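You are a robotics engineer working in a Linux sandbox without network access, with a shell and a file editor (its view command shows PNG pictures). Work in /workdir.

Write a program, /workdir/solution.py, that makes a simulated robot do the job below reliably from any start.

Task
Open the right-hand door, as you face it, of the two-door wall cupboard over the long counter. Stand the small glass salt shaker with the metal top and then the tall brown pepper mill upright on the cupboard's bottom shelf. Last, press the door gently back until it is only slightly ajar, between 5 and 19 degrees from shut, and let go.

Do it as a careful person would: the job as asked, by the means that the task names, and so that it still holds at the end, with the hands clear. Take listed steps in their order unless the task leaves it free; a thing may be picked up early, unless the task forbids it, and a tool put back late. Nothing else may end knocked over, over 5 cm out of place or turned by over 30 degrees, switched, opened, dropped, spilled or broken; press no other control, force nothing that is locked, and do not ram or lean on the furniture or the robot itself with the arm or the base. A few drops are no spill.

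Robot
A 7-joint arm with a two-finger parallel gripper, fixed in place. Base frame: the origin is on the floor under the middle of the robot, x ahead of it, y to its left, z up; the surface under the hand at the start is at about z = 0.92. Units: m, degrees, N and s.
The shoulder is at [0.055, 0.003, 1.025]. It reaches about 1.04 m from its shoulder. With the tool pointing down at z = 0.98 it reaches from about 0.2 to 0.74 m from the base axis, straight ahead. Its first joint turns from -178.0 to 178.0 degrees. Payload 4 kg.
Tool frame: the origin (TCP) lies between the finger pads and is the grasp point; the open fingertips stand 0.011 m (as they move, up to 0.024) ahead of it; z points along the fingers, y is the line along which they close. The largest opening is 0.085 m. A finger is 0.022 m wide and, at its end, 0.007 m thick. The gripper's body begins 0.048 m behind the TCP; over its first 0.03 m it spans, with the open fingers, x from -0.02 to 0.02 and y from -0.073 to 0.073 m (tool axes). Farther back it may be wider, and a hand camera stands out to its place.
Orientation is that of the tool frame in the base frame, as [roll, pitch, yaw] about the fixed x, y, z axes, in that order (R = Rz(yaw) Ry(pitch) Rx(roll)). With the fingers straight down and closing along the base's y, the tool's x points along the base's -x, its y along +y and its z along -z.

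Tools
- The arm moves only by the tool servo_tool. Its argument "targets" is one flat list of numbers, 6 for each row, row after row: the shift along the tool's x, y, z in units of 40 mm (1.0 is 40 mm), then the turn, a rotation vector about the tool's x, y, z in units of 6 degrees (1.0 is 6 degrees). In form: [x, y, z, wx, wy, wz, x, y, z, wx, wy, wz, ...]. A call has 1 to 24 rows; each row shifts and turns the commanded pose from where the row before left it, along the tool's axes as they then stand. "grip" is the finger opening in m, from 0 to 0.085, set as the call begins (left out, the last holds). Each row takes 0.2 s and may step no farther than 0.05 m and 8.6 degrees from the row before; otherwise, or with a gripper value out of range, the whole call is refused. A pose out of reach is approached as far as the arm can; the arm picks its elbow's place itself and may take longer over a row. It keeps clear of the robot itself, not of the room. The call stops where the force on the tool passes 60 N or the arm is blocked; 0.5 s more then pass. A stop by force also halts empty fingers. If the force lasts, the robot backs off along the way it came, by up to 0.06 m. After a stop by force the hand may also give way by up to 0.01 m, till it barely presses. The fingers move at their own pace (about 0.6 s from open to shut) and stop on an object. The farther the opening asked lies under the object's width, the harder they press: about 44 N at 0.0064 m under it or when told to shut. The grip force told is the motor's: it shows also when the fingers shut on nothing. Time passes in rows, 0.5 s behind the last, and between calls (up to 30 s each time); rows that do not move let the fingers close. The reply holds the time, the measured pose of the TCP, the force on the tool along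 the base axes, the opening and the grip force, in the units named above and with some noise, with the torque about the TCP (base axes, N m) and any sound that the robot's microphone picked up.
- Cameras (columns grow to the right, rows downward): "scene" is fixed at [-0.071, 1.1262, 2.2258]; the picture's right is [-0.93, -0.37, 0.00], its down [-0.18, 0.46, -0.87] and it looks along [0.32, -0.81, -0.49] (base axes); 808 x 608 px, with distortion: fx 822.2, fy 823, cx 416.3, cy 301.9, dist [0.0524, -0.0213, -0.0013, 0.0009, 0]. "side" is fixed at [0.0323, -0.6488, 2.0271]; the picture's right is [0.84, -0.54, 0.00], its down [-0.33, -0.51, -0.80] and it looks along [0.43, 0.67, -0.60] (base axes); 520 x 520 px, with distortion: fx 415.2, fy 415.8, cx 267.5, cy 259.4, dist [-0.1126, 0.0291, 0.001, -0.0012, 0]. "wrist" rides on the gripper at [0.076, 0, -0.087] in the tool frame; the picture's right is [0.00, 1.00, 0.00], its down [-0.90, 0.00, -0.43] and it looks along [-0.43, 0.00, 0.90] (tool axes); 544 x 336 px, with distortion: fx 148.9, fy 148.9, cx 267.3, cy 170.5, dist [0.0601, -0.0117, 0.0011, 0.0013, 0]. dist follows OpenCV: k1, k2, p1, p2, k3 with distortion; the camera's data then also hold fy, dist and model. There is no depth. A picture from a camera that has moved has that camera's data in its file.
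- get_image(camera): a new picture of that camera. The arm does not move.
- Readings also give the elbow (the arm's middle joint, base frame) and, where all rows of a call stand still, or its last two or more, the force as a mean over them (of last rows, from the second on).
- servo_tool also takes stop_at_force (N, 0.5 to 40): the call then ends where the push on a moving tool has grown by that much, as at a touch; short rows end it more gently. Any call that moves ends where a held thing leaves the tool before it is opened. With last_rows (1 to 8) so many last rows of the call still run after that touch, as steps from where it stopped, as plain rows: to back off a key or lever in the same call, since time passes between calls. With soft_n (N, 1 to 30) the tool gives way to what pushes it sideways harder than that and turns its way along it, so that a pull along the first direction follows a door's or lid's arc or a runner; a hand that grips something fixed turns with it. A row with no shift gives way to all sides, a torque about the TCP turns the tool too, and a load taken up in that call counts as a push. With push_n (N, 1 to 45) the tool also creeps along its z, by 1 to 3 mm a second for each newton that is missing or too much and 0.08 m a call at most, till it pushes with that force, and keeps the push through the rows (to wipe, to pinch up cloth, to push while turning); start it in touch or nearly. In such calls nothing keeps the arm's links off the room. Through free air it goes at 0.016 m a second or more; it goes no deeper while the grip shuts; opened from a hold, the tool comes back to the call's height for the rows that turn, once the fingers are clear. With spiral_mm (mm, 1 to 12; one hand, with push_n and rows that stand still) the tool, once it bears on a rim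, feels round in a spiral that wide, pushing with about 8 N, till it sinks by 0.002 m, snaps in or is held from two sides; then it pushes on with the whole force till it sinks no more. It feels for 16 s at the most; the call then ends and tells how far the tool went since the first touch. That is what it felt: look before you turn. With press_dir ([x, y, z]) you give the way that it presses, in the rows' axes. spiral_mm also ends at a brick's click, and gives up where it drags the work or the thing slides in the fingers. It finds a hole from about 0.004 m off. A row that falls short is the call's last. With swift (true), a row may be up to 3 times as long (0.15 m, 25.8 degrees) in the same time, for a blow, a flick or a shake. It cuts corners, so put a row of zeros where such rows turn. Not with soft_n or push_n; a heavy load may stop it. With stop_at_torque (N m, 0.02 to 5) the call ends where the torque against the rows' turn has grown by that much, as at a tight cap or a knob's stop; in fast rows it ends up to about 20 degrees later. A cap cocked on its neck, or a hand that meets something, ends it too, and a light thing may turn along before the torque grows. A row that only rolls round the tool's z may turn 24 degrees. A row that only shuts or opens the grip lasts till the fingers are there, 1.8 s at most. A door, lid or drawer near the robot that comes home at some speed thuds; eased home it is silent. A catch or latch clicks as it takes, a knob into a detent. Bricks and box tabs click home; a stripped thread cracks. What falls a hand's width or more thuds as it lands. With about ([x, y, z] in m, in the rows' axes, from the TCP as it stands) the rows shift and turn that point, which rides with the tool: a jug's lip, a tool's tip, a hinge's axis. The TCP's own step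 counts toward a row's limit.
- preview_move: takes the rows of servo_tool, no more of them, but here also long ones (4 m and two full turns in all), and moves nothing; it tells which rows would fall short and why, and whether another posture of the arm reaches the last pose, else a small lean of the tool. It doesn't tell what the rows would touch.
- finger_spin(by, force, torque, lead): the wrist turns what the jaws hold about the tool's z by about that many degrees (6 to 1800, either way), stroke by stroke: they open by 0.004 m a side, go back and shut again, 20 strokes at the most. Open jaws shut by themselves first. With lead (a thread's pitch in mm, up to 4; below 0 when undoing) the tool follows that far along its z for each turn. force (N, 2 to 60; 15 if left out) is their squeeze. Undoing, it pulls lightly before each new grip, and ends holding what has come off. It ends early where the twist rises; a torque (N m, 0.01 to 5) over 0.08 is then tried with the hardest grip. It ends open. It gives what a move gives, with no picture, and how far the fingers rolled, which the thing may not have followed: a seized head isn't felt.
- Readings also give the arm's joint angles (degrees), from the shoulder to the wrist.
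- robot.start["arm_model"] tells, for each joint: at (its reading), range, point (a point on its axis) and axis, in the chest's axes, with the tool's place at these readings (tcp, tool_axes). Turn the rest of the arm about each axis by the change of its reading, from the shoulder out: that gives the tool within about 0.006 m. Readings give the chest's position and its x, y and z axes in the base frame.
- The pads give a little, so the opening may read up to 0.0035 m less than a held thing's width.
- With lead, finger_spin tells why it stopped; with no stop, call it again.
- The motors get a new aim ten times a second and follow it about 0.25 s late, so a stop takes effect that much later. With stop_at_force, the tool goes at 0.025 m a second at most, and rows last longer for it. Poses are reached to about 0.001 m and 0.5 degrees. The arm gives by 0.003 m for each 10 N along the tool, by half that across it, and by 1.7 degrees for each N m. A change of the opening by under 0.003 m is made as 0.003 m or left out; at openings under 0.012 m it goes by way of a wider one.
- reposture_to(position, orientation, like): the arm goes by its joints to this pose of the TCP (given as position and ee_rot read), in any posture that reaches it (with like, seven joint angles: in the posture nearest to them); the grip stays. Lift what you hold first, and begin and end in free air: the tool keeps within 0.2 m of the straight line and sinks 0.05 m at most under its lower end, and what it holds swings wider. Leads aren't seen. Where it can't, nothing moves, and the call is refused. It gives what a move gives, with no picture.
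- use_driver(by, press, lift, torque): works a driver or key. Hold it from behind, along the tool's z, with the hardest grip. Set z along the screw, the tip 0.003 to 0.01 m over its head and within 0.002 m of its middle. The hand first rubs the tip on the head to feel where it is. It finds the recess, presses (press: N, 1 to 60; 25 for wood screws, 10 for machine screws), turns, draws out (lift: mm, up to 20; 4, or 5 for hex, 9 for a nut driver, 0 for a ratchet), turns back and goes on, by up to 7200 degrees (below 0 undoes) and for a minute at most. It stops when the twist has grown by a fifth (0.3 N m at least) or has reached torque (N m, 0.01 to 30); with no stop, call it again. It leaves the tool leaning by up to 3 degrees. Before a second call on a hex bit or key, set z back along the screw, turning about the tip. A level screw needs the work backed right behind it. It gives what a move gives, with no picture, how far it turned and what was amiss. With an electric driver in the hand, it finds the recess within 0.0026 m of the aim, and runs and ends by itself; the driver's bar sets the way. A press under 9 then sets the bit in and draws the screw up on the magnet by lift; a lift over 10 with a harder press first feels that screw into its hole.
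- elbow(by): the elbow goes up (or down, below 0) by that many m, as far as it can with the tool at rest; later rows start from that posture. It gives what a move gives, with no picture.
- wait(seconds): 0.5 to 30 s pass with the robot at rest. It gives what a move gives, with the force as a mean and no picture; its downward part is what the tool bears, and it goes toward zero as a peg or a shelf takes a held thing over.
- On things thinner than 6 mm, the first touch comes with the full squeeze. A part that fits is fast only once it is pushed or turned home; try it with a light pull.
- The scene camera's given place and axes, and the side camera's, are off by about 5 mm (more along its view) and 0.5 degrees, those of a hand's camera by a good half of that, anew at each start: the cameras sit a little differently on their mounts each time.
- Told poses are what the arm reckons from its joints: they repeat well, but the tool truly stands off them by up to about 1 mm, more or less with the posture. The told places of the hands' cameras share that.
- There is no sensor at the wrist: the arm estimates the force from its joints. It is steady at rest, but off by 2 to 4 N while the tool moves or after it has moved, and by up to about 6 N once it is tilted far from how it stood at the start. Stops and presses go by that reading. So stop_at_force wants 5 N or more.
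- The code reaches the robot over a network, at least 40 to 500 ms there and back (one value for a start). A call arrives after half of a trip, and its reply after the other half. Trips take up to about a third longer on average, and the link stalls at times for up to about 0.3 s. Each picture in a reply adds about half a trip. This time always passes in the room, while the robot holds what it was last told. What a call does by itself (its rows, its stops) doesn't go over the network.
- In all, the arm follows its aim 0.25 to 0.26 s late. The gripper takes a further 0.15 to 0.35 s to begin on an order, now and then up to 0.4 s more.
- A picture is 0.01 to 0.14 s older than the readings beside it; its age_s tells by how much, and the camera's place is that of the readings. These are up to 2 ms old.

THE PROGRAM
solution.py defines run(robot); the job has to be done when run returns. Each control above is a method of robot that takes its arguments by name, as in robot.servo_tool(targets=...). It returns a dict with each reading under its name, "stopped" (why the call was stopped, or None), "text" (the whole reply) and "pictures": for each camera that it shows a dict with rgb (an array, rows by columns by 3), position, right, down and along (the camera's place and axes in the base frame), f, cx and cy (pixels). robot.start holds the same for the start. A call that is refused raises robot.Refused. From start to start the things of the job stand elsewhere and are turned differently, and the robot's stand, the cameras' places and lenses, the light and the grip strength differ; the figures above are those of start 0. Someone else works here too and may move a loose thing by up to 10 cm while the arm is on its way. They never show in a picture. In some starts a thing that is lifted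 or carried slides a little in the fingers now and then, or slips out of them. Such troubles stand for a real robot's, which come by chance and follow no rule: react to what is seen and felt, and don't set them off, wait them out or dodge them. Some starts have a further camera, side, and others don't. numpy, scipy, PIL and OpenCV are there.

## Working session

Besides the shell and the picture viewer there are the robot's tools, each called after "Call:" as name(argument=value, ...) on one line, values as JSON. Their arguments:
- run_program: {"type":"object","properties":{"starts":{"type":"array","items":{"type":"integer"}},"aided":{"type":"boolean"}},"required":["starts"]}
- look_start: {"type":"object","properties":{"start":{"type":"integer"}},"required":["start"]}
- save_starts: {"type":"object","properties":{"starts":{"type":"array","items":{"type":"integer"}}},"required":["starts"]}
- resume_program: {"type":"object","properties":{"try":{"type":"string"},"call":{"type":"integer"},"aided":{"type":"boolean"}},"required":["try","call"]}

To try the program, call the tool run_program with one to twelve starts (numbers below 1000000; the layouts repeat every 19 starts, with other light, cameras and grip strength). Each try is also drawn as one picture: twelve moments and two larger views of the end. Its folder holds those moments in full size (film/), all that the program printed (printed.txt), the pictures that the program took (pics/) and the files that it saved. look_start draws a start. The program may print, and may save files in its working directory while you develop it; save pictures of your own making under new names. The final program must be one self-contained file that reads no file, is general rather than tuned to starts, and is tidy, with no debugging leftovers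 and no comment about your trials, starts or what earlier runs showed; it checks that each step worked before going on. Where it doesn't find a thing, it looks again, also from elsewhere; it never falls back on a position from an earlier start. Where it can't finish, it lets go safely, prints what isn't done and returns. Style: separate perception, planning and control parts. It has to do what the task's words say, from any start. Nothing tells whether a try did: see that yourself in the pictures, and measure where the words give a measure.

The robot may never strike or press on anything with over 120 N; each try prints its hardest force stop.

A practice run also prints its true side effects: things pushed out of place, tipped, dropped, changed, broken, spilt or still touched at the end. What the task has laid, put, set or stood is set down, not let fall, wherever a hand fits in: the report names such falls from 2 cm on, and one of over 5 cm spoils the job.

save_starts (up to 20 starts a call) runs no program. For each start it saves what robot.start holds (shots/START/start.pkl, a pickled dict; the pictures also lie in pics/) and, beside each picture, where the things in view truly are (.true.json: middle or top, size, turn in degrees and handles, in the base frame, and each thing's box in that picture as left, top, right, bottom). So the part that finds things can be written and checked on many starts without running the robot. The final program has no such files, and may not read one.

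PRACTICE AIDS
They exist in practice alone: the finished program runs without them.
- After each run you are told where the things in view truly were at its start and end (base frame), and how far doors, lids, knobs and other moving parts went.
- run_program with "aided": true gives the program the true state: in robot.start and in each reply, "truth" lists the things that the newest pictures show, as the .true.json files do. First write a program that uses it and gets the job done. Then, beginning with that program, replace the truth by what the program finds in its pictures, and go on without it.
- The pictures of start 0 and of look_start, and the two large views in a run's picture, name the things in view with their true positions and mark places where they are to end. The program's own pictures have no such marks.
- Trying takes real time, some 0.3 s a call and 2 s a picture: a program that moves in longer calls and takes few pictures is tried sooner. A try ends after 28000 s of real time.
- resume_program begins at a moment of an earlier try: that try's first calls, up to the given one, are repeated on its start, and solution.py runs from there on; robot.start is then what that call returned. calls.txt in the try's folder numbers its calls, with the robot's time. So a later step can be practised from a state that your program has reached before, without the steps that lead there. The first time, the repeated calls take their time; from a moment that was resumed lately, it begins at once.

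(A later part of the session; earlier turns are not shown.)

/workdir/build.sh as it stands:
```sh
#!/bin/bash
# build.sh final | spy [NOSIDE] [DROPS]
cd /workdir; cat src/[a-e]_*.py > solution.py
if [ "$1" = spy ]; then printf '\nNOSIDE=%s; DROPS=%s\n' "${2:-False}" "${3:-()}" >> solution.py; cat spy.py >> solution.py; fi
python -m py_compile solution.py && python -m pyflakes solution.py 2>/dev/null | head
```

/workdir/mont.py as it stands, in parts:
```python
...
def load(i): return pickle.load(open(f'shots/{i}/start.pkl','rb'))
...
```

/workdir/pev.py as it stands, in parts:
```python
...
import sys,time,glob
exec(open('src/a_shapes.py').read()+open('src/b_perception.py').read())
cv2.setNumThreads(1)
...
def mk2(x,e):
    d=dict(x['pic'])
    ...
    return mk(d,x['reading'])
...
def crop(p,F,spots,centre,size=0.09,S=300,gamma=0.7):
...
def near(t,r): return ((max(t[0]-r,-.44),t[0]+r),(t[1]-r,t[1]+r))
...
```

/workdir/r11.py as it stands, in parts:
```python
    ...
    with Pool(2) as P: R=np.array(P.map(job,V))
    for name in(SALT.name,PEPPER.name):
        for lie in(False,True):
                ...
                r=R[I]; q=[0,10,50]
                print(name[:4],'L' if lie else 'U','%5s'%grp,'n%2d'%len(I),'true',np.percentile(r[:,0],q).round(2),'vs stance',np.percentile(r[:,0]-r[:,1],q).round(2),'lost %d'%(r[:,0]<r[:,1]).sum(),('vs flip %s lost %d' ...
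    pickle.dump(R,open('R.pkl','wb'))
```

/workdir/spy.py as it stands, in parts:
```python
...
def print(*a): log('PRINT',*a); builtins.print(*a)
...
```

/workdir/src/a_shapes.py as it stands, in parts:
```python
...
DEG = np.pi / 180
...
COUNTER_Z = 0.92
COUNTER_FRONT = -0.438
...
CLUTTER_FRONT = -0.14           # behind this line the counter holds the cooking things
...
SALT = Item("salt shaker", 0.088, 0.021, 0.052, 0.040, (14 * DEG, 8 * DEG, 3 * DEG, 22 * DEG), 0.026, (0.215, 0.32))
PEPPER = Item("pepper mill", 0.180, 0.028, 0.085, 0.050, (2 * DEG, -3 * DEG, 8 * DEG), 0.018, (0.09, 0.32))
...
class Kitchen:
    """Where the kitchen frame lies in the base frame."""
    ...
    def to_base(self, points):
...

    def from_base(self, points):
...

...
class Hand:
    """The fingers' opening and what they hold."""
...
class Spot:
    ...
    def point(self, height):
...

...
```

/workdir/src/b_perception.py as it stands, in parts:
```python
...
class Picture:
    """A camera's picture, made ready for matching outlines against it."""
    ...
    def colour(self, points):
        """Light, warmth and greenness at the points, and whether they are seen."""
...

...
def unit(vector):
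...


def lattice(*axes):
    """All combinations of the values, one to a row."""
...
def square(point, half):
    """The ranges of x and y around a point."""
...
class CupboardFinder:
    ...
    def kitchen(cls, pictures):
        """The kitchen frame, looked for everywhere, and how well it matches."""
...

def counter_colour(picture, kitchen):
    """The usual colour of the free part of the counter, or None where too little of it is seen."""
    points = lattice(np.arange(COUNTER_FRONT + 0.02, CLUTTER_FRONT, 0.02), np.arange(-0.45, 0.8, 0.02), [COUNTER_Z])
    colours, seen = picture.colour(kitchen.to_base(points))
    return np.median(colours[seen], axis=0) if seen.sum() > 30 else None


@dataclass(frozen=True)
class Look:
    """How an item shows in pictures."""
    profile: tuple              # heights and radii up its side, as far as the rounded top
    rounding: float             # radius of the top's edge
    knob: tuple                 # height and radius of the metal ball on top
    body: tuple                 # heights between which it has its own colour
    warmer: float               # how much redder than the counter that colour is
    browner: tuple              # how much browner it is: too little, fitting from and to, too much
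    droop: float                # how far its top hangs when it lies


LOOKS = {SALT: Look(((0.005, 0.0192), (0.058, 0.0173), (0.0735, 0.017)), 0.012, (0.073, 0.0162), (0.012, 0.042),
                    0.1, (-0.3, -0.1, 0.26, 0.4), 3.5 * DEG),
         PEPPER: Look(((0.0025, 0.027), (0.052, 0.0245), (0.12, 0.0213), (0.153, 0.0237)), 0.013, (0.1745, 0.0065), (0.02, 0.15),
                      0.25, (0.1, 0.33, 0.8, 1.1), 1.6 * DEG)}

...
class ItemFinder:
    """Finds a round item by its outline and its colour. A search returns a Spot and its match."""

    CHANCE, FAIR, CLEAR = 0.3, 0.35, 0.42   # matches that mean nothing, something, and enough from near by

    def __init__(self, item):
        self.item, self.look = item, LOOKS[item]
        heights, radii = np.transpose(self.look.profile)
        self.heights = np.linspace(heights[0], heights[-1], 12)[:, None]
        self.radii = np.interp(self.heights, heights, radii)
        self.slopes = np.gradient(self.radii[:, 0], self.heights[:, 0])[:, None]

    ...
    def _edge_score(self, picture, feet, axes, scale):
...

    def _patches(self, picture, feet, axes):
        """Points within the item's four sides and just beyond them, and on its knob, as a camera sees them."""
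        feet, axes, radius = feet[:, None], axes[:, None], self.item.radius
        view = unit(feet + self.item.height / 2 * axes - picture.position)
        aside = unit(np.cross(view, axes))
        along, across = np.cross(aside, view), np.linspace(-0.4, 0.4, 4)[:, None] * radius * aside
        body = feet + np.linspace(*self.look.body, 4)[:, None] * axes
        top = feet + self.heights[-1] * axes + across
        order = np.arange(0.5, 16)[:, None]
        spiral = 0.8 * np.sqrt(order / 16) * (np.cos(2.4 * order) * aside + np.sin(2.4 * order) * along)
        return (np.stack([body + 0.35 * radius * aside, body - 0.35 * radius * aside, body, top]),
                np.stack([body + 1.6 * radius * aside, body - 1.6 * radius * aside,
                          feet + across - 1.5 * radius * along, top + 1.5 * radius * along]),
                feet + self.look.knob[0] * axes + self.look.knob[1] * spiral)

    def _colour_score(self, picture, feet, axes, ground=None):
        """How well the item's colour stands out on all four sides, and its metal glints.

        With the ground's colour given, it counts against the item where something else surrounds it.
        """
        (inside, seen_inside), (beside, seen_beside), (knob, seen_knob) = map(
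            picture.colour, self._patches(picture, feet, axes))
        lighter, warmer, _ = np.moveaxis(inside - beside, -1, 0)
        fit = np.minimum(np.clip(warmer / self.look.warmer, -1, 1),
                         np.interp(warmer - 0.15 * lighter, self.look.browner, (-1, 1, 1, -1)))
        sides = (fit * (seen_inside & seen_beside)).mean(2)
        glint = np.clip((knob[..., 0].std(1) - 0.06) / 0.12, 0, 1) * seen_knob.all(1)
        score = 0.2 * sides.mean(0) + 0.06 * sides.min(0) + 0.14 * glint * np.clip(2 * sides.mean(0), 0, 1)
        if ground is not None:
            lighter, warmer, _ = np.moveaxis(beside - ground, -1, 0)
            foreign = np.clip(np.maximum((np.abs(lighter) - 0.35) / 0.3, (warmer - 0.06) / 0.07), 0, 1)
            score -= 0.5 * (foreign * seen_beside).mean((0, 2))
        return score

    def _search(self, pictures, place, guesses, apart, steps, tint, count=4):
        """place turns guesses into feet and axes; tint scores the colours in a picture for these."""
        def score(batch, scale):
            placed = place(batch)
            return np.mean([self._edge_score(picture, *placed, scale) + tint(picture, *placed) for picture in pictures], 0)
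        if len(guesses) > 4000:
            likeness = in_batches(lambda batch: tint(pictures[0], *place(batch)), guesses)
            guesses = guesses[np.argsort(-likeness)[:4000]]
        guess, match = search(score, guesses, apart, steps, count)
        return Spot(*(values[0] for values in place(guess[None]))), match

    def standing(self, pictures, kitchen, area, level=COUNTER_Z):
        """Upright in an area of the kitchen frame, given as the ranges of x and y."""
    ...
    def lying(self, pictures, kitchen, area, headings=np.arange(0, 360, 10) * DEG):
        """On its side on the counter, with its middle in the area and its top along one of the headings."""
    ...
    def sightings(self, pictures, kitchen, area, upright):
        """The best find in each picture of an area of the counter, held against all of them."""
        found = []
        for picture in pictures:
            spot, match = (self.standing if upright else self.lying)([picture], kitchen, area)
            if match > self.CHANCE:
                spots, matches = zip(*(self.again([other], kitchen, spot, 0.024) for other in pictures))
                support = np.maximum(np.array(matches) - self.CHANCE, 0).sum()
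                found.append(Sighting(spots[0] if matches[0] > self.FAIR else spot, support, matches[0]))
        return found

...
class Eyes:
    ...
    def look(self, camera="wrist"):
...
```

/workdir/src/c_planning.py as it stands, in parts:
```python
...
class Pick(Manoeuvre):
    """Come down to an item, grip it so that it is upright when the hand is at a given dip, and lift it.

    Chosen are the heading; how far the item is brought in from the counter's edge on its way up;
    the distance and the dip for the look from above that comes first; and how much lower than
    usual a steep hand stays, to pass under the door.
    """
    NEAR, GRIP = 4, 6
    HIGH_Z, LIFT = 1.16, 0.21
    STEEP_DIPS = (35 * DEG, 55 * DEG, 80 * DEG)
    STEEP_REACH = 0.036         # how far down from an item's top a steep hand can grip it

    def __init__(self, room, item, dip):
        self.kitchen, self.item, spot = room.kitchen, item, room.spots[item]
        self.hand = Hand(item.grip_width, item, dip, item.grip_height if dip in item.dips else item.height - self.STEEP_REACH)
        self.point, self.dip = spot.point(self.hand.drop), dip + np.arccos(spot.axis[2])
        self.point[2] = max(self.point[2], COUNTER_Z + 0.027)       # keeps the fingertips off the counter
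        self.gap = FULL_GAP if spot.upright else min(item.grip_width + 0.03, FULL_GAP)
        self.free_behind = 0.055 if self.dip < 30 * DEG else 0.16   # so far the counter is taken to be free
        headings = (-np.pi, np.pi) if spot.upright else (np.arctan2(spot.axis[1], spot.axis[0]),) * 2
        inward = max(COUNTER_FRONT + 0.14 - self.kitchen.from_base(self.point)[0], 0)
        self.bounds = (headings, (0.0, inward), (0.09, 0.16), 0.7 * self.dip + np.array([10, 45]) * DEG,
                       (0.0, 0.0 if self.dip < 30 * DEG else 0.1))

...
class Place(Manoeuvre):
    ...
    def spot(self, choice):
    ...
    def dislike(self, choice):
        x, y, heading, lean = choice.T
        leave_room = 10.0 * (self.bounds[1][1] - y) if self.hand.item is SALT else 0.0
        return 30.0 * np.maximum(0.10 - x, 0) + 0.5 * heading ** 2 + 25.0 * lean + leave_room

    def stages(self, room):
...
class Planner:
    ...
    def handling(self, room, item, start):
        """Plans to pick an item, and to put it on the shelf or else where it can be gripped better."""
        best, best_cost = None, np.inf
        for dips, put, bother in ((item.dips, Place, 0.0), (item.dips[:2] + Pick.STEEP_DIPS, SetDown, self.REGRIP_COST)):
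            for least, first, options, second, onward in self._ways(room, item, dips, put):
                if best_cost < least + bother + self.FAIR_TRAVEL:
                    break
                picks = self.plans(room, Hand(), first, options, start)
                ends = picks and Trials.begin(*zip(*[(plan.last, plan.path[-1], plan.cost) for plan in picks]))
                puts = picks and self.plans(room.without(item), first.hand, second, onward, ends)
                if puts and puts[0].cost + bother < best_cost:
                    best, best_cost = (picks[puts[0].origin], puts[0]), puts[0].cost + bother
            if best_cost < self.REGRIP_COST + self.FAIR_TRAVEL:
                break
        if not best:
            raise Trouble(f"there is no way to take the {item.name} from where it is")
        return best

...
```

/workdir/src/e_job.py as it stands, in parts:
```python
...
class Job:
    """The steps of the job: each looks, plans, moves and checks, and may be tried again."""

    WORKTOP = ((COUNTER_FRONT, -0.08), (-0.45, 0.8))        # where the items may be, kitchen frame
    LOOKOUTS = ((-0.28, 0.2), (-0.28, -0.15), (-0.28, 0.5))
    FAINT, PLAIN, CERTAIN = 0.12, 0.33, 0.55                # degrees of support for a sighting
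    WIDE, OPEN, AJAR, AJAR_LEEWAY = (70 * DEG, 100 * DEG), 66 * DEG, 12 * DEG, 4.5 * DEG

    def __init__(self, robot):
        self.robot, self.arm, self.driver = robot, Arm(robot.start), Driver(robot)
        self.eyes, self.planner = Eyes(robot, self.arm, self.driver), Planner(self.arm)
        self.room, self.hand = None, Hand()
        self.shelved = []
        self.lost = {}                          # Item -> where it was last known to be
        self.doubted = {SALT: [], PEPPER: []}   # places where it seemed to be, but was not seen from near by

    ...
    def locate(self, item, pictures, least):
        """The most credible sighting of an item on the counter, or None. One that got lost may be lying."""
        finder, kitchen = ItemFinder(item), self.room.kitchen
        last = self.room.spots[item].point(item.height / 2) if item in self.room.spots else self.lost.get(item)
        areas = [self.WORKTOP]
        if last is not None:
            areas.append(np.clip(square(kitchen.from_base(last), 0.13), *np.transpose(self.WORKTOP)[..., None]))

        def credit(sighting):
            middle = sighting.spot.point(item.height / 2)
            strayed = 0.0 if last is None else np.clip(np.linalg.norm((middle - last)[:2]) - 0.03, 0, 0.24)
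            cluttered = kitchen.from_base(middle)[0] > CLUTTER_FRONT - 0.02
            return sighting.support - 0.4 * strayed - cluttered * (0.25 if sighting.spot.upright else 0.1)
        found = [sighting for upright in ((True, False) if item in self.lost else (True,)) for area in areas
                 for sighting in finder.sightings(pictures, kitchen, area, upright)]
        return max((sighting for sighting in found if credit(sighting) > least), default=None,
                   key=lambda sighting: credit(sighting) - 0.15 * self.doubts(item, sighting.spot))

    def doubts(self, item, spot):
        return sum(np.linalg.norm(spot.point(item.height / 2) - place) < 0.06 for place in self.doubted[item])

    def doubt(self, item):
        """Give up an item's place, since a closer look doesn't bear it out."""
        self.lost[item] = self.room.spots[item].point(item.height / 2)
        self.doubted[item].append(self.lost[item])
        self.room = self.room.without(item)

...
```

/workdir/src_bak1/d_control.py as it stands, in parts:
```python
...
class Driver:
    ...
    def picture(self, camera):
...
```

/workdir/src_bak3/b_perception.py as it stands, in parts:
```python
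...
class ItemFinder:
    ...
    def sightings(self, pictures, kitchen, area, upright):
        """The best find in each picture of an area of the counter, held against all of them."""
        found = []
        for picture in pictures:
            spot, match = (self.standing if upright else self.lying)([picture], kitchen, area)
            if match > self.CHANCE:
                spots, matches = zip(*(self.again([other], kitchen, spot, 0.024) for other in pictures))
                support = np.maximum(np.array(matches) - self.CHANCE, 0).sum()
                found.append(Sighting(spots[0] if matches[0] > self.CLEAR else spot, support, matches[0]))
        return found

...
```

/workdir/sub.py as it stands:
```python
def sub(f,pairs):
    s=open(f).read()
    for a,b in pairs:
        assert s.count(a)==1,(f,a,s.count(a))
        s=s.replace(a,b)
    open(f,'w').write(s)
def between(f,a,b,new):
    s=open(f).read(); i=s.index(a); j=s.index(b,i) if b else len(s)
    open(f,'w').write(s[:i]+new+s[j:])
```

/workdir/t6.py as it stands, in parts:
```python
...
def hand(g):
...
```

```bash
cd /workdir && cat > ed.py <<'E'
from sub import *
f='src/b_perception.py'
between(f,"    def _patches(self, picture, feet, axes):","    def _search(self, pictures",'''    def _patches(self, picture, feet, axes):
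        """Points as a camera sees them: within the item's four sides, just beyond these, on its knob, and up its face."""
        feet, axes, radius = feet[:, None], axes[:, None], self.item.radius
        view = unit(feet + self.item.height / 2 * axes - picture.position)
        aside = unit(np.cross(view, axes))
        along, across = np.cross(aside, view), np.linspace(-0.4, 0.4, 4)[:, None] * radius * aside
        body = feet + np.linspace(*self.look.body, 4)[:, None] * axes
        top = feet + self.heights[-1] * axes + across
        order = np.arange(0.5, 16)[:, None]
        spiral = 0.8 * np.sqrt(order / 16) * (np.cos(2.4 * order) * aside + np.sin(2.4 * order) * along)
        facing = np.stack([0.87 * np.cross(aside, axes) + share * aside for share in (-0.45, 0.0, 0.45)])
        return (np.stack([body + 0.35 * radius * aside, body - 0.35 * radius * aside, body, top]),
                np.stack([body + 1.6 * radius * aside, body - 1.6 * radius * aside,
                          feet + across - 1.5 * radius * along, top + 1.5 * radius * along]),
                feet + self.look.knob[0] * axes + self.look.knob[1] * spiral,
                body + 0.85 * radius * facing)

    def _colour_score(self, picture, feet, axes, ground=None):
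        """How well the item's colour stands out on all four sides and is even, and its metal glints.

        With the ground's colour given, it counts against the item where something else surrounds it.
        """
        patches = self._patches(picture, feet, axes)
        (inside, seen_inside), (beside, seen_beside), (knob, seen_knob), (face, seen_face) = map(picture.colour, patches)
        lighter, warmer, _ = np.moveaxis(inside - beside, -1, 0)
        fit = np.minimum(np.clip(warmer / self.look.warmer, -1, 1),
                         np.interp(warmer - 0.15 * lighter, self.look.browner, (-1, 1, 1, -1)))
        sides = (fit * (seen_inside & seen_beside)).mean(2)
        glint = np.clip((knob[..., 0].std(1) - 0.06) / 0.12, 0, 1) * seen_knob.all(1)
        score = 0.2 * sides.mean(0) + 0.06 * sides.min(0) + 0.14 * glint * np.clip(2 * sides.mean(0), 0, 1)
        uneven = (face[..., 0].std(2).mean(0) - self.look.uneven) / 0.15
        too_dark = (np.interp(axes[:, 2], (0, 1), self.look.paler) - face[..., 0].mean((0, 2)) + knob[..., 0].mean(1)) / 0.35
        score -= (0.15 * np.clip(uneven, 0, 1) + 0.2 * np.clip(too_dark, 0, 1) * seen_knob.all(1)) * seen_face.all((0, 2))
        if ground is not None:
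            lighter, warmer, _ = np.moveaxis(beside - ground(patches[1]), -1, 0)
            foreign = np.clip(np.maximum((np.abs(lighter) - 0.35) / 0.3, (warmer - 0.06) / 0.07), 0, 1)
            score -= 0.5 * np.nan_to_num(foreign * seen_beside).mean((0, 2))
        return score

''')
between(f,"def counter_colour(","@dataclass(frozen=True)\nclass Look:",'''def counter_colour(picture, kitchen):
    """A function that gives the counter's colour behind points, or NaN where the picture doesn't show counter."""
    free = lattice(np.arange(COUNTER_FRONT + 0.02, CLUTTER_FRONT, 0.02), np.arange(-0.45, 0.8, 0.02), [COUNTER_Z])
    colours, seen = picture.colour(kitchen.to_base(free))
    usual, eye = np.median(colours[seen], axis=0) if seen.sum() > 30 else np.nan, picture.position

    def behind(points):
        reach = (eye[2] - COUNTER_Z) / np.maximum(eye[2] - points[..., 2:], 1e-3)
        return np.where(kitchen.from_base(eye + reach * (points - eye))[..., :1] > COUNTER_FRONT + 0.01, usual, np.nan) + np.zeros(3)
    return behind


''')
sub(f,[("    droop: float                # how far","    uneven: float               # how much its lightness may vary along the body\n    paler: tuple                # how much lighter than the knob the body is at least, lying and standing\n    droop: float                # how far"),
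("(-0.3, -0.1, 0.26, 0.4), 3.5 * DEG)","(-0.3, -0.1, 0.26, 0.4), 0.1, (0.3, -0.2), 3.5 * DEG)"),
("(0.1, 0.33, 0.8, 1.1), 1.6 * DEG)","(0.1, 0.33, 0.8, 1.1), 0.25, (-2.0, -2.0), 1.6 * DEG)")])
E
python ed.py; python - <<'E'
import numpy as np
# sign of the facing direction: view +x, axis +z
view=np.array([1.,0,0]);ax=np.array([0,0,1.]);aside=np.cross(view,ax);print(np.cross(aside,ax))
E
time python r11.py
```

```text
[-1.  0.  0.]
salt U  near n33 true [0.42 0.59 0.68] vs stance [0.01 0.15 0.28] lost 0  err [1.5 3.7 5. ]
salt U wrist n44 true [0.38 0.48 0.56] vs stance [0.08 0.12 0.23] lost 0  err [2.5 4.6 9.3]
salt U fixed n52 true [0.04 0.14 0.67] vs stance [-0.19  0.04  0.13] lost 5  err [10.8 24.9 49.9]
salt L  near n12 true [0.4  0.57 0.63] vs stance [0.17 0.22 0.27] lost 0 vs flip [0.05 0.11 0.17] lost 0 err [ 2.4 11.7 12.4]
salt L wrist n31 true [0.39 0.48 0.62] vs stance [-0.25 -0.13  0.02] lost 15 vs flip [0.   0.05 0.17] lost 0 err [ 3.   6.5 10.8]
salt L fixed n10 true [-0.07  0.45  0.66] vs stance [-0.21  0.05  0.32] lost 1 vs flip [-0.08  0.07  0.16] lost 1 err [11.2 27.2 29. ]
pepp U  near n 6 true [0.74 0.75 0.78] vs stance [0.49 0.52 0.63] lost 0  err [0.8 5.8 9.9]
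pepp U wrist n24 true [0.5  0.65 0.82] vs stance [0.07 0.17 0.34] lost 0  err [ 2.7  5.6 13. ]
pepp U fixed n 9 true [0.65 0.65 0.83] vs stance [0.03 0.03 0.27] lost 0  err [ 5.9 14.9 21.4]
pepp L  near n 2 true [0.74 0.75 0.79] vs stance [0.56 0.57 0.62] lost 0 vs flip [0.31 0.32 0.36] lost 0 err [2.4 2.6 2.7]
pepp L wrist n 5 true [0.59 0.63 0.7 ] vs stance [0.12 0.16 0.38] lost 0 vs flip [0.12 0.14 0.21] lost 0 err [3.3 5.7 7. ]
pepp L fixed n 5 true [0.34 0.46 0.64] vs stance [0.16 0.21 0.37] lost 0 vs flip [-0.07 -0.03  0.1 ] lost 1 err [12.  22.1 24. ]
real	0m30.692s
user	0m59.029s
sys	0m0.599s
```

```bash
cd /workdir && cat > r13.py <<'E'
exec(open('r11.py').read().split('def job')[0])
R=pickle.load(open('R.pkl','rb')); ims=[]
for o,r in zip(V,R):
    if o['item']==SALT.name and o['lie'] and o['x']['cam']=='wrist' and r[0]<r[1]+.02 and len(ims)<15:
        F=ItemFinder(SALT); c=np.array(o['t']['centre']); p=mk2(o['x'],o['e']); K=Kitchen(*o['x']['kitchen']); u=F.standing([p],K,square(K.from_base(c),.056))
        print(len(ims),o['d'],'elev %.0f dist %.2f'%(o['elev'],o['dist']),r[:3].round(2),'edge %.2f col %.2f'%(F._edge_score(p,u[0].foot[None],u[0].axis[None],Picture.FINE)[0],F._colour_score(p,u[0].foot[None],u[0].axis[None])[0]))
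        ims.append(crop(p,F,[u[0]],c,.07,200))
while len(ims)%5: ims.append(ims[0]*0)
cv2.imwrite('v/r7.png',np.vstack([np.hstack(ims[k:k+5]) for k in range(0,len(ims),5)])[...,::-1])
print(np.percentile([o['elev'] for o in V if o['item']==SALT.name and not o['lie'] and o['x']['cam']=='wrist' and o['dist']>.22],[0,10,50,90,100]))
E
python r13.py
```

```text
0 010_53 elev 71 dist 0.31 [0.66 0.67 0.53] edge 0.29 col 0.38
1 013_72 elev 72 dist 0.32 [0.65 0.69 0.43] edge 0.30 col 0.38
2 014_66 elev 75 dist 0.38 [0.54 0.75 0.38] edge 0.37 col 0.39
3 014_66 elev 67 dist 0.36 [0.62 0.6  0.37] edge 0.24 col 0.36
4 014_66 elev 82 dist 0.25 [0.64 0.7  0.42] edge 0.33 col 0.38
5 014_66 elev 64 dist 0.28 [0.63 0.65 0.49] edge 0.30 col 0.35
6 014_69 elev 76 dist 0.39 [0.48 0.73 0.45] edge 0.33 col 0.40
7 014_69 elev 73 dist 0.35 [0.52 0.72 0.48] edge 0.33 col 0.39
8 014_69 elev 67 dist 0.36 [0.51 0.61 0.39] edge 0.25 col 0.37
9 014_69 elev 65 dist 0.37 [0.47 0.57 0.36] edge 0.24 col 0.33
10 014_70 elev 70 dist 0.25 [0.61 0.61 0.37] edge 0.22 col 0.39
11 014_71 elev 64 dist 0.41 [0.58 0.61 0.41] edge 0.23 col 0.39
12 014_71 elev 68 dist 0.33 [0.66 0.64 0.57] edge 0.27 col 0.37
13 014_71 elev 70 dist 0.32 [0.6  0.74 0.4 ] edge 0.34 col 0.40
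14 014_71 elev 68 dist 0.32 [0.57 0.7  0.41] edge 0.30 col 0.40
[49.208 61.07  64.281 72.376 83.186]
```

View /workdir/v/r7.png

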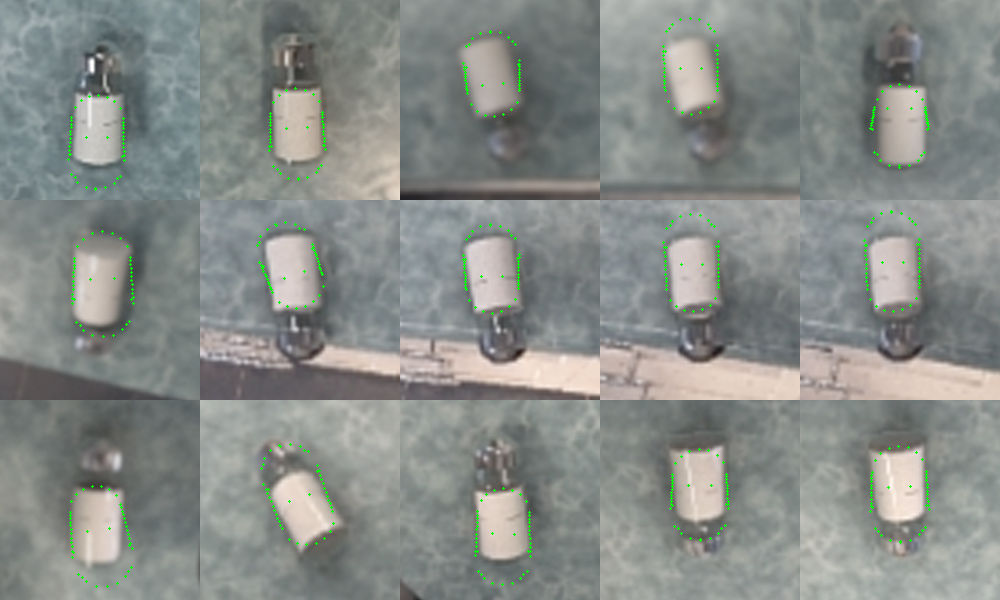

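```bash
cd /workdir && cat > r14.py <<'E'
exec(open('r11.py').read().split('def job')[0])
def feats(F,p,s):
    ins,bes,kn,face=[p.colour(x)[0] for x in F._patches(p,s.foot[None],s.axis[None])]
    g=np.median(bes.reshape(-1,3),0); k=kn[0]; f=face.reshape(-1,3)
    return [np.median(k[:,0])-g[0],np.percentile(k[:,0],25)-g[0],np.median(k[:,1])-g[1],np.median(k[:,0])-np.median(f[:,0]),np.median(np.abs(k[:,0]-np.median(k[:,0]))),np.median(np.abs(k[:,0]-f[:,0].mean())),np.median(k[:,1])-np.median(f[:,1])]
def job(o):
    it=SALT; F=ItemFinder(it); c=np.array(o['t']['centre']); p=mk2(o['x'],o['e']); K=Kitchen(*o['x']['kitchen']); k=K.from_base(c)
    wr=o['x']['cam']=='wrist'; a=square(k,.056)
    u=F.standing([p],K,square(k,.012 if wr else .024) if not o['lie'] else a)
    if o['lie']:
        h=o['h']*DEG; l=F.lying([p],K,square(k,.008 if wr else .024),h+np.array([-8,0,8])*DEG)
        return {n:[x[1]]+feats(F,p,x[0]) for n,x in(('TL',l),('FU',u)) if x[1]>.4}
    return {n:[x[1]]+feats(F,p,x[0]) for n,x in(('TU',u),) if x[1]>.4}
V=[o for o in V if o['item']==SALT.name]
from multiprocessing import Pool
with Pool(2) as P: R=P.map(job,V)
for k,n in enumerate('m k-g k25-g Wk-g k-f mad madface Wk-f'.split()):
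    print('--',n)
    for grp in('wrist','fixed'):
        print('  ',grp,*['%s %s'%(c,np.percentile([r[c][k] for r,o in zip(R,V) if c in r and (o['x']['cam']=='wrist')==(grp=='wrist')] or [0],[3,20,50,80,97]).round(2)) for c in('TU','FU','TL')])
E
python r14.py | sed 's/  */ /g; s/0\./\./g'
```

```text
-- m
 wrist TU [.46 .53 .62 .69 .75] FU [.4 .46 .6 .69 .74] TL [.47 .57 .62 .67 .73]
 fixed TU [.44 .53 .71 .75 .77] FU [.67 .67 .67 .67 .67] TL [.51 .55 .68 .73 .75]
-- k-g
 wrist TU [-.42 -.33 -.18 .01 .2 ] FU [-.11 .13 .28 .46 .62] TL [-.52 -.34 -.23 -.12 .09]
 fixed TU [-.4 -.25 -.15 .04 .13] FU [-.21 -.21 -.21 -.21 -.21] TL [-.46 -.39 -.34 -.18 -.16]
-- k25-g
 wrist TU [-.53 -.44 -.3 -.1 .01] FU [-.28 -.05 .09 .24 .39] TL [-.59 -.51 -.34 -.22 -.06]
 fixed TU [-.49 -.36 -.29 -.13 -.01] FU [-.36 -.36 -.36 -.36 -.36] TL [-.52 -.47 -.45 -.3 -.28]
-- Wk-g
 wrist TU [.05 .09 .11 .14 .16] FU [.04 .07 .11 .15 .17] TL [.04 .07 .09 .13 .17]
 fixed TU [.06 .08 .13 .15 .16] FU [.12 .12 .12 .12 .12] TL [.06 .08 .1 .14 .17]
-- k-f
 wrist TU [-.5 -.3 -.15 .04 .26] FU [-.61 -.46 -.08 .25 .49] TL [-.94 -.85 -.74 -.63 -.42]
 fixed TU [-.54 -.46 -.35 .07 .19] FU [-.53 -.53 -.53 -.53 -.53] TL [-1.01 -.91 -.86 -.7 -.59]
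-- mad
 wrist TU [.08 .11 .15 .19 .24] FU [.03 .1 .14 .22 .32] TL [.06 .11 .12 .18 .24]
 fixed TU [.08 .1 .12 .16 .22] FU [.17 .17 .17 .17 .17] TL [.09 .1 .12 .16 .17]
-- madface
 wrist TU [.1 .16 .22 .29 .44] FU [.09 .12 .25 .43 .68] TL [.41 .57 .72 .81 .9 ]
 fixed TU [.1 .17 .35 .46 .53] FU [.54 .54 .54 .54 .54] TL [.53 .67 .83 .89 1.01]
-- Wk-f
 wrist TU [-.07 -.02 .02 .05 .07] FU [-.1 -.08 -.02 .01 .06] TL [-.09 -.08 -.07 -.05 -. ]
 fixed TU [-.06 -.01 . .03 .05] FU [-.05 -.05 -.05 -.05 -.05] TL [-.1 -.08 -.06 -.04 -.03]
```

```bash
cd /workdir && cat > ed.py <<'E'
from sub import *
f='src/b_perception.py'
between(f,"    def _colour_score(self, picture, feet, axes, ground=None):","    def _search(self, pictures",'''    def _colour_score(self, picture, feet, axes, ground=None):
        """How well the item's colour stands out on all four sides, and its metal glints.

        With the ground's colour given, it counts against the item where something else surrounds it.
        """
        patches = self._patches(picture, feet, axes)
        (inside, seen_inside), (beside, seen_beside), (knob, seen_knob), (face, seen_face) = map(picture.colour, patches)
        lighter, warmer, _ = np.moveaxis(inside - beside, -1, 0)
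        fit = np.minimum(np.clip(warmer / self.look.warmer, -1, 1),
                         np.interp(warmer - 0.15 * lighter, self.look.browner, (-1, 1, 1, -1)))
        sides = (fit * (seen_inside & seen_beside)).mean(2)
        glint = np.clip((knob[..., 0].std(1) - 0.06) / 0.12, 0, 1) * seen_knob.all(1)
        score = 0.2 * sides.mean(0) + 0.06 * sides.min(0) + 0.14 * glint * np.clip(2 * sides.mean(0), 0, 1)
        if self.look.pale:
            plain_view = seen_face.all((0, 2)) & seen_knob.all(1) & (seen_beside.mean((0, 2)) > 0.7)
            score -= plain_view * self._pallor_faults(face[..., 0], knob[..., 0], beside[..., 0], axes)
        if ground is not None:
            lighter, warmer, _ = np.moveaxis(beside - ground(patches[1]), -1, 0)
            foreign = np.clip(np.maximum((np.abs(lighter) - 0.35) / 0.3, (warmer - 0.06) / 0.07), 0, 1)
            score -= 0.5 * np.nan_to_num(foreign * seen_beside).mean((0, 2))
        return score

    @staticmethod
    def _pallor_faults(face, knob, beside, axes):
        """What speaks against an evenly pale body under a dark top, by lightness. Lying, the body catches more light."""
        uneven = (face.std(2).mean(0) - 0.1) / 0.15
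        dark_body = (0.3 - 0.5 * axes[:, 2] - face.mean((0, 2)) + knob.mean(1)) / 0.35
        light_top = (np.median(knob, 1) - np.median(beside, (0, 2)) - 0.05) / 0.25
        return np.array([0.15, 0.2, 0.2]) @ np.clip([uneven, dark_body, light_top], 0, 1)

''')
sub(f,[("    uneven: float               # how much its lightness may vary along the body\n    paler: tuple                # how much lighter than the knob the body is at least, lying and standing\n","    pale: bool                  # whether the body is paler than the top\n"),
("0.1, (0.3, -0.2), 3.5 * DEG)","True, 3.5 * DEG)"),("0.25, (-2.0, -2.0), 1.6 * DEG)","False, 1.6 * DEG)")])
sub('r11.py',[("'vs stance'","'rival',np.percentile(r[:,1],[50,90,100]).round(2),'vs stance'"),("for name in(SALT.name,PEPPER.name)","for name in(SALT.name,)")])
E
python ed.py; time python r11.py; python r13.py
```

```text
salt U  near n33 true [0.42 0.51 0.68] rival [0.39 0.48 0.52] vs stance [0.01 0.13 0.26] lost 0  err [1.7 3.8 5. ]
salt U wrist n44 true [0.38 0.48 0.56] rival [0.32 0.45 0.56] vs stance [0.03 0.12 0.24] lost 0  err [2.4 4.6 9.3]
salt U fixed n52 true [0.04 0.14 0.66] rival [0.46 0.62 0.69] vs stance [-0.24  0.05  0.16] lost 5  err [11.6 24.9 49.9]
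salt L  near n12 true [0.4  0.57 0.63] rival [0.34 0.4  0.44] vs stance [0.19 0.23 0.28] lost 0 vs flip [0.05 0.12 0.2 ] lost 0 err [ 3.  11.7 12.4]
salt L wrist n31 true [0.39 0.48 0.62] rival [0.5  0.62 0.64] vs stance [-0.07 -0.02  0.12] lost 6 vs flip [-0.02  0.05  0.19] lost 1 err [ 3.   6.5 10.8]
salt L fixed n10 true [-0.09  0.44  0.66] rival [0.3  0.39 0.67] vs stance [-0.23  0.05  0.35] lost 1 vs flip [-0.09  0.07  0.16] lost 1 err [11.2 27.2 29. ]
0 010_53 elev 71 dist 0.31 [0.66 0.64 0.53] edge 0.26 col 0.38
1 014_66 elev 75 dist 0.38 [0.54 0.55 0.28] edge 0.37 col 0.19
2 014_69 elev 76 dist 0.39 [0.48 0.53 0.45] edge 0.33 col 0.20
3 014_69 elev 73 dist 0.35 [0.52 0.52 0.48] edge 0.33 col 0.19
4 014_71 elev 64 dist 0.41 [0.58 0.61 0.41] edge 0.23 col 0.39
5 014_71 elev 68 dist 0.33 [0.66 0.64 0.57] edge 0.26 col 0.37
6 014_71 elev 70 dist 0.32 [0.6  0.62 0.4 ] edge 0.23 col 0.39
7 014_71 elev 68 dist 0.32 [0.57 0.64 0.41] edge 0.25 col 0.39
[49.208 61.07  64.281 72.376 83.186]
real	0m32.818s
user	1m2.733s
sys	0m0.629s
```

```bash
cd /workdir && cat > ed.py <<'E'
from sub import *
f='src/b_perception.py'
sub(f,[("CHANCE, FAIR, CLEAR = 0.3, 0.35, 0.42   # matches that mean nothing, something, and enough from near by",
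"CHANCE, CLEAR = 0.3, 0.36   # matches that mean nothing, and that can be relied on from near by"),("> self.FAIR else","> self.CLEAR else")])
f='src/e_job.py'
sub(f,[('''            cluttered = kitchen.from_base(middle)[0] > CLUTTER_FRONT - 0.02
            return sighting.support - 0.4 * strayed - cluttered * (0.25 if sighting.spot.upright else 0.1)
''','''            cluttered = kitchen.from_base(middle)[0] > CLUTTER_FRONT - 0.02
            if sighting.spot.upright:
                return sighting.support - 0.4 * strayed - 0.25 * cluttered
            # From above, a lying item's body passes for a standing item more easily than the other way round.
            return sighting.support - 0.4 * strayed - 0.1 * cluttered + 0.07 * (sighting.close > finder.CLEAR)
'''),
('''key=lambda sighting: credit(sighting) - 0.15 * self.doubts(item, sighting.spot))

    def doubts(self, item, spot):
        return sum(np.linalg.norm(spot.point(item.height / 2) - place) < 0.06 for place in self.doubted[item])
''','''key=lambda sighting: credit(sighting) - 0.15 * sum(sighting.spot.near(spot, 0.05) for spot in self.doubted[item]))
'''),
("self.doubted[item].append(self.lost[item])","self.doubted[item].append(self.room.spots[item])"),
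("# places where it seemed","# spots where it seemed"),
("FAINT, PLAIN, CERTAIN = 0.12, 0.33, 0.55 ","FAINT, PLAIN, CERTAIN = 0.12, 0.25, 0.55 ")])
E
python ed.py; cat t16.py; cat t17.py | head -40
```

```text
import os; os.environ['OMP_NUM_THREADS']='1'
import sys,time
exec(open('src/a_shapes.py').read()+open('src/c_planning.py').read())
from cam import load,truth,kframe
np.set_printoptions(precision=2,suppress=True,linewidth=220)
V=os.environ.get('V')
def one(i):
    if i<1000:
        st=load(i); T=truth(i); K=Kitchen(*kframe(T['right pantry cupboard door']))
        room=Room(K,0.,{it:Spot(np.array(T[it.name]['centre'][:2]+[0.92])) for it in(SALT,PEPPER)})
    else:
        g=np.random.default_rng(i); st=load(int(g.choice([0,1,2]+list(range(4,19)))))
        b=np.array([g.choice([-.568,-.618,-.618,-.618,-.668,-.668,-.718,-.718]),round(g.uniform(-.1,.55)*20)/20,0]); yaw=(g.choice([0,45,45]) if b[1]>.3 else g.choice([0,0,0,0,-45]) if b[1]<.05 else 0)*DEG
        K=Kitchen(*(-turned(b,yaw))[:2],yaw)
        while 1:
            s_=np.array([g.uniform(-.41,-.2),g.uniform(-.05,.55),.92]); p_=np.array([g.uniform(-.41,-.2),s_[1]+g.uniform(-.43,.1),.92]); F=K.to_base([s_,p_]); r=np.linalg.norm(F[:,:2],axis=1)
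            if p_[1]>-.2 and np.linalg.norm(s_-p_)>.09 and r.min()>.22 and r.max()<.73: break
        room=Room(K,0.,{SALT:Spot(F[0]),PEPPER:Spot(F[1])})
    arm=Arm(st); pl=Planner(arm); room0=room
    S=[Trials.begin(np.radians(st['joint angles']),np.r_[st['position'],np.pi,np.pi/2])]; out=[]
    def show(p,t): 
        out.append('%s %.1f L%d %.0fs'%(type(p.manoeuvre).__name__[:3],p.cost,len(p.legs),time.time()-t))
        if V: print(out[-1],p.choice,np.degrees(p.last).round()); print(p.legs)
    def adv(p):
        e=p.path[-1].copy(); S[0]=Trials.begin(p.last,e)
    def go(m,hand=Hand()):
        t=time.time(); o=pl.options(room,m); P=pl.plans(room,hand,m,o,S[0])
        if not P: out.append('FAIL %s %d'%(type(m).__name__,len(o))); raise Trouble
        show(P[0],t); adv(P[0]); return P[0]
    try:
        p=go(Pull(room,(70*DEG,100*DEG))); room=replace(room,door=p.choice[0]); out.append('%.0f'%np.degrees(room.door))
        for it in (SALT,PEPPER):
            if os.environ.get('LIE'):
                rng=np.random.default_rng(i*100+int(os.environ['LIE'])+(it is SALT)*50)
                while 1:
                    h=rng.uniform(-np.pi,np.pi); ax=np.array([np.cos(h),np.sin(h),0]); c=room.spots[it].foot+np.r_[rng.normal(0,.06,2),it.radius]; k=K.from_base(c)
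                    if -.41<k[0]<-.17 and np.linalg.norm(c[:2])>.22 and all(np.linalg.norm((s.foot-c)[:2])>.1 for o,s in room.spots.items() if o is not it): break
                room=room.with_item(it,Spot(c-ax*it.height/2,ax)); out.append('h%.0f'%np.degrees(h))
            for _ in range(3):
                t=time.time(); p,q=pl.handling(room,it,S[0]); q.cost-=p.cost; show(p,t); show(q,t); out.append('d%.0f'%np.degrees(p.manoeuvre.hand.dip)); adv(q); room=room.with_item(it,q.manoeuvre.spot(q.choice))
                if not isinstance(q.manoeuvre,SetDown): break
        go(Press(room,12*DEG),Hand(0.)); room=replace(room,door=12*DEG); go(View(room,(0,0.4,1.6),(20*DEG,50*DEG),(-40*DEG,0.),(0.26,0.40)),Hand(0.))
    except Trouble as e: out.append('FAIL '+str(e)); out.append('base %s yaw %.0f '%(K.from_base([0,0,0])[:2],K.yaw/DEG)+str([K.from_base(s.foot)[:2].round(2).tolist() for s in room.spots.values()]))
    print(i,'|'.join(out),flush=True)
for a in sys.argv[1:]: one(int(a))
import os; os.environ['OMP_NUM_THREADS']='1'
import sys,time,collections
exec(open('src/a_shapes.py').read()+open('src/c_planning.py').read())
from cam import load,truth,kframe
np.set_printoptions(precision=3,suppress=True,linewidth=220)
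def why(arm,room,m,n=3000):
    rng=np.random.default_rng(0); low,high=np.array(m.bounds).T; ch=rng.uniform(low,high,(n,len(low))); P=m.path(ch)
    q,l,err,_=arm.solve(rng.uniform(*arm.limits.T,(n,7)),P[:,0],16); ok=err<0.002; C=collections.Counter(); C['noik']=(~ok).sum()
    g=Clearance(room,m.stages(room)[0][1],True)(l); bad=ok&(g.min(1)<.018)
    for b in g.argmin(1)[bad]: C['arr b%d'%b]+=1
    ok&=~bad
    for s,st in enumerate(m.stages(room)):
        q0=q; q,l,err,ease=arm.solve(q,P[:,s],2); g=Clearance(*st)(l)
        for name,bad in(('err',err>.002),('ease',ease<.02),('jump',np.abs(q-q0).max(1)>25*DEG),('slack',arm.slack(q)<5*DEG)):
            C['s%d %s'%(s,name)]+=(ok&bad).sum(); ok&=~bad
        bad=ok&(g.min(1)<.006)
        for b in g.argmin(1)[bad]: C['s%d b%d'%(s,b)]+=1
        ok&=~bad
    return int(ok.sum()),[(k,int(v)) for k,v in C.most_common(9) if v]
if __name__=='__main__':
  for i,it,h,door in((5,SALT,None,100),(1,SALT,159,100),(2,PEPPER,-175,100),(5,PEPPER,-161,100),(6,PEPPER,-55,100)):
    st=load(i); T=truth(i); arm=Arm(st); K=Kitchen(*kframe(T['right pantry cupboard door']))
    room=Room(K,door*DEG,{x:Spot(np.array(T[x.name]['centre'][:2]+[0.92])) for x in(SALT,PEPPER) if x is PEPPER or it is SALT})
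    if h is not None:
        ax=turned([1.,0,0],h*DEG); room=room.with_item(it,Spot(room.spots[it].foot+[0,0,it.radius]-ax*it.height/2,ax))
    print(i,it.name,[s.foot for s in room.spots.values()])
    for dip in it.dips[:2]+Pick.STEEP_DIPS:
        m=(Pick if h is None else PickLying)(room,it,dip); print('  ',round(dip/DEG),why(arm,room,m))
```

```bash
cd /workdir && cat > ed.py <<'E'
from sub import *
f='src/c_planning.py'
sub(f,[("    STEEP_DIPS = (35 * DEG, 55 * DEG, 80 * DEG)\n","    STEEP_DIPS = (35 * DEG, 55 * DEG, 80 * DEG)\n    RISING_DIPS = (-12 * DEG, -22 * DEG)    # these lend the arm more reach for an item that lies\n"),
("        self.hand = Hand(item.grip_width, item, dip, item.grip_height if dip in item.dips else item.height - self.STEEP_REACH)\n",
 "        drop = item.height - self.STEEP_REACH if dip in self.STEEP_DIPS else item.grip_height\n        self.hand = Hand(item.grip_width, item, dip, drop)\n"),
("        for dips, put, bother in ((item.dips, Place, 0.0), (item.dips[:2] + Pick.STEEP_DIPS, SetDown, self.REGRIP_COST)):\n",
"""        direct = item.dips if room.spots[item].upright else item.dips + Pick.RISING_DIPS
        for dips, put, bother in ((direct, Place, 0.0), (item.dips[:2] + Pick.STEEP_DIPS, SetDown, self.REGRIP_COST)):
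""")])
E
python ed.py; (for i in 0 1 2 4 5 6 7 8 9 10 11 12 13 14 15 16 17 18; do LIE=2 python t16.py $i; done > o1.txt & for i in 0 1 2 4 5 6 7 8 9 10 11 12 13 14 15 16 17 18; do LIE=3 python t16.py $i; done > o2.txt; wait); cut -d'|' -f3- o1.txt o2.txt | sed -E 's/ L[0-9]+//g; s/\|Pre.*//' | cut -c1-230
```

```text
Still running in the background as job /tmp/bash_jobs.1000/005f5ca37746 (pid 5771).
```

```bash
cat /tmp/bash_jobs.1000/005f5ca37746/stdout | sed -E 's/ [0-9]+s//g'
```

```text
h42|Pic 4.6|Pla 4.0|d3|h-147|Pic 3.5|Pla 5.5|d-3
h-101|Pic 5.1|Pla 4.9|d3|h-73|Pic 2.9|Pla 4.2|d-3
h23|Pic 4.3|Pla 3.7|d3|h-55|Pic 6.2|Pla 6.9|d-22
h165|Pic 6.7|Pla 5.3|d8|h-124|Pic 3.3|Pla 5.2|d-3
h-136|Pic 16.2|Pla 26.1|d-12|h-130|Pic 8.5|Pla 7.4|d-22
h67|Pic 4.7|Pla 3.9|d3|h-82|Pic 2.9|Pla 5.7|d-22
h99|Pic 7.4|Pla 4.4|d14|h-136|Pic 3.1|Pla 4.5|d-3
h-138|Pic 6.9|Pla 4.9|d14|h179|Pic 5.9|Set 7.7|d35|Pic 1.9|Pla 3.4|d-3
h-110|Pic 4.4|Pla 4.7|d3|h-107|Pic 4.7|Pla 6.8|d-22
h-79|Pic 5.7|Pla 4.0|d14|h-40|Pic 3.8|Pla 3.9|d2
h-97|Pic 6.7|Pla 6.0|d-12|h16|Pic 2.7|Pla 3.6|d-3
h-166|Pic 7.0|Pla 10.9|d3|h-163|Pic 5.5|Pla 10.3|d2
h49|Pic 8.2|Pla 6.5|d8|h3|Pic 2.7|Pla 3.7|d-3
h-61|Pic 6.7|Pla 5.1|d-12|h-91|Pic 3.1|Pla 4.0|d-3
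h116|Pic 4.8|Pla 3.9|d8|h53|Pic 2.7|Pla 3.7|d-3
h161|Pic 12.8|Pla 17.2|d-12|h107|Pic 5.8|Pla 8.2|d-22
h-130|Pic 4.6|Pla 5.6|d-12|h63|Pic 7.6|Pla 8.3|d-12
h-2|Pic 6.3|Pla 9.6|d-12|h158|Pic 5.0|Pla 6.8|d-3
h-176|Pic 5.0|Pla 6.5|d3|h-8|Pic 3.1|Pla 4.3|d-3
h157|Pic 5.8|Pla 5.1|d3|h-67|Pic 2.8|Pla 3.8|d-3
h-88|Pic 6.0|Pla 5.5|d3|h101|Pic 5.6|Pla 7.2|d-22
h-113|Pic 4.8|Pla 4.5|d8|h-116|Pic 4.0|Pla 4.6|d-3
h109|Pic 6.3|Pla 4.0|d8|h43|Pic 5.8|Pla 7.3|d8
h-41|Pic 4.1|Pla 3.7|d3|h-109|Pic 4.8|Pla 5.3|d-12
h-120|Pic 6.7|Pla 4.2|d8|h-14|Pic 5.1|Pla 6.4|d-22
h30|Pic 4.4|Pla 3.6|d14|h16|Pic 4.6|Pla 7.6|d-22
h56|Pic 5.1|Pla 6.2|d3|h-134|FAIL there is no way to take the pepper mill from where it is|base [-0.67  0.55] yaw 0 [[0.07, 0.3], [-0.18, -0.06]]
h124|Pic 6.0|Pla 6.6|d14|h-112|Pic 5.0|Pla 4.6|d-3
h-115|Pic 6.3|Pla 5.5|d3|h-98|Pic 4.0|Pla 4.4|d-3
h81|Pic 4.2|Pla 5.1|d-12|h-158|Pic 5.1|Pla 10.3|d2
h-14|Pic 4.6|Pla 4.1|d8|h-40|Pic 3.3|Pla 4.1|d-3
h-107|Pic 5.3|Pla 4.3|d8|h-40|Pic 5.7|Pla 4.9|d-3
h33|Pic 5.2|Pla 3.2|d8|h152|Pic 8.5|Pla 11.1|d8
h-96|Pic 6.3|Pla 6.4|d14|h174|Pic 10.9|Pla 13.3|d8
h-104|Pic 4.7|Pla 5.1|d-12|h148|Pic 6.5|Set 6.8|d35|Pic 1.7|Pla 3.7|d-3
h-156|Pic 6.9|Set 10.2|d55|Pic 2.9|Pla 3.8|d8|h-81|Pic 4.3|Pla 6.1|d-3
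```

```bash
cd /workdir && cat > ed.py <<'E'
from sub import *
f='src/c_planning.py'
sub(f,[("        return 30.0 * np.maximum(0.10 - x, 0) + 0.5 * heading ** 2 + 25.0 * lean + leave_room\n",
"        from_below = 4.0 * max(-3 * DEG - self.hand.dip, 0)\n        return 30.0 * np.maximum(0.10 - x, 0) + 0.5 * heading ** 2 + 25.0 * lean + leave_room + from_below\n")])
E
python ed.py; ./build.sh spy 2 "(1,3)"
```

```text
(no output)
```

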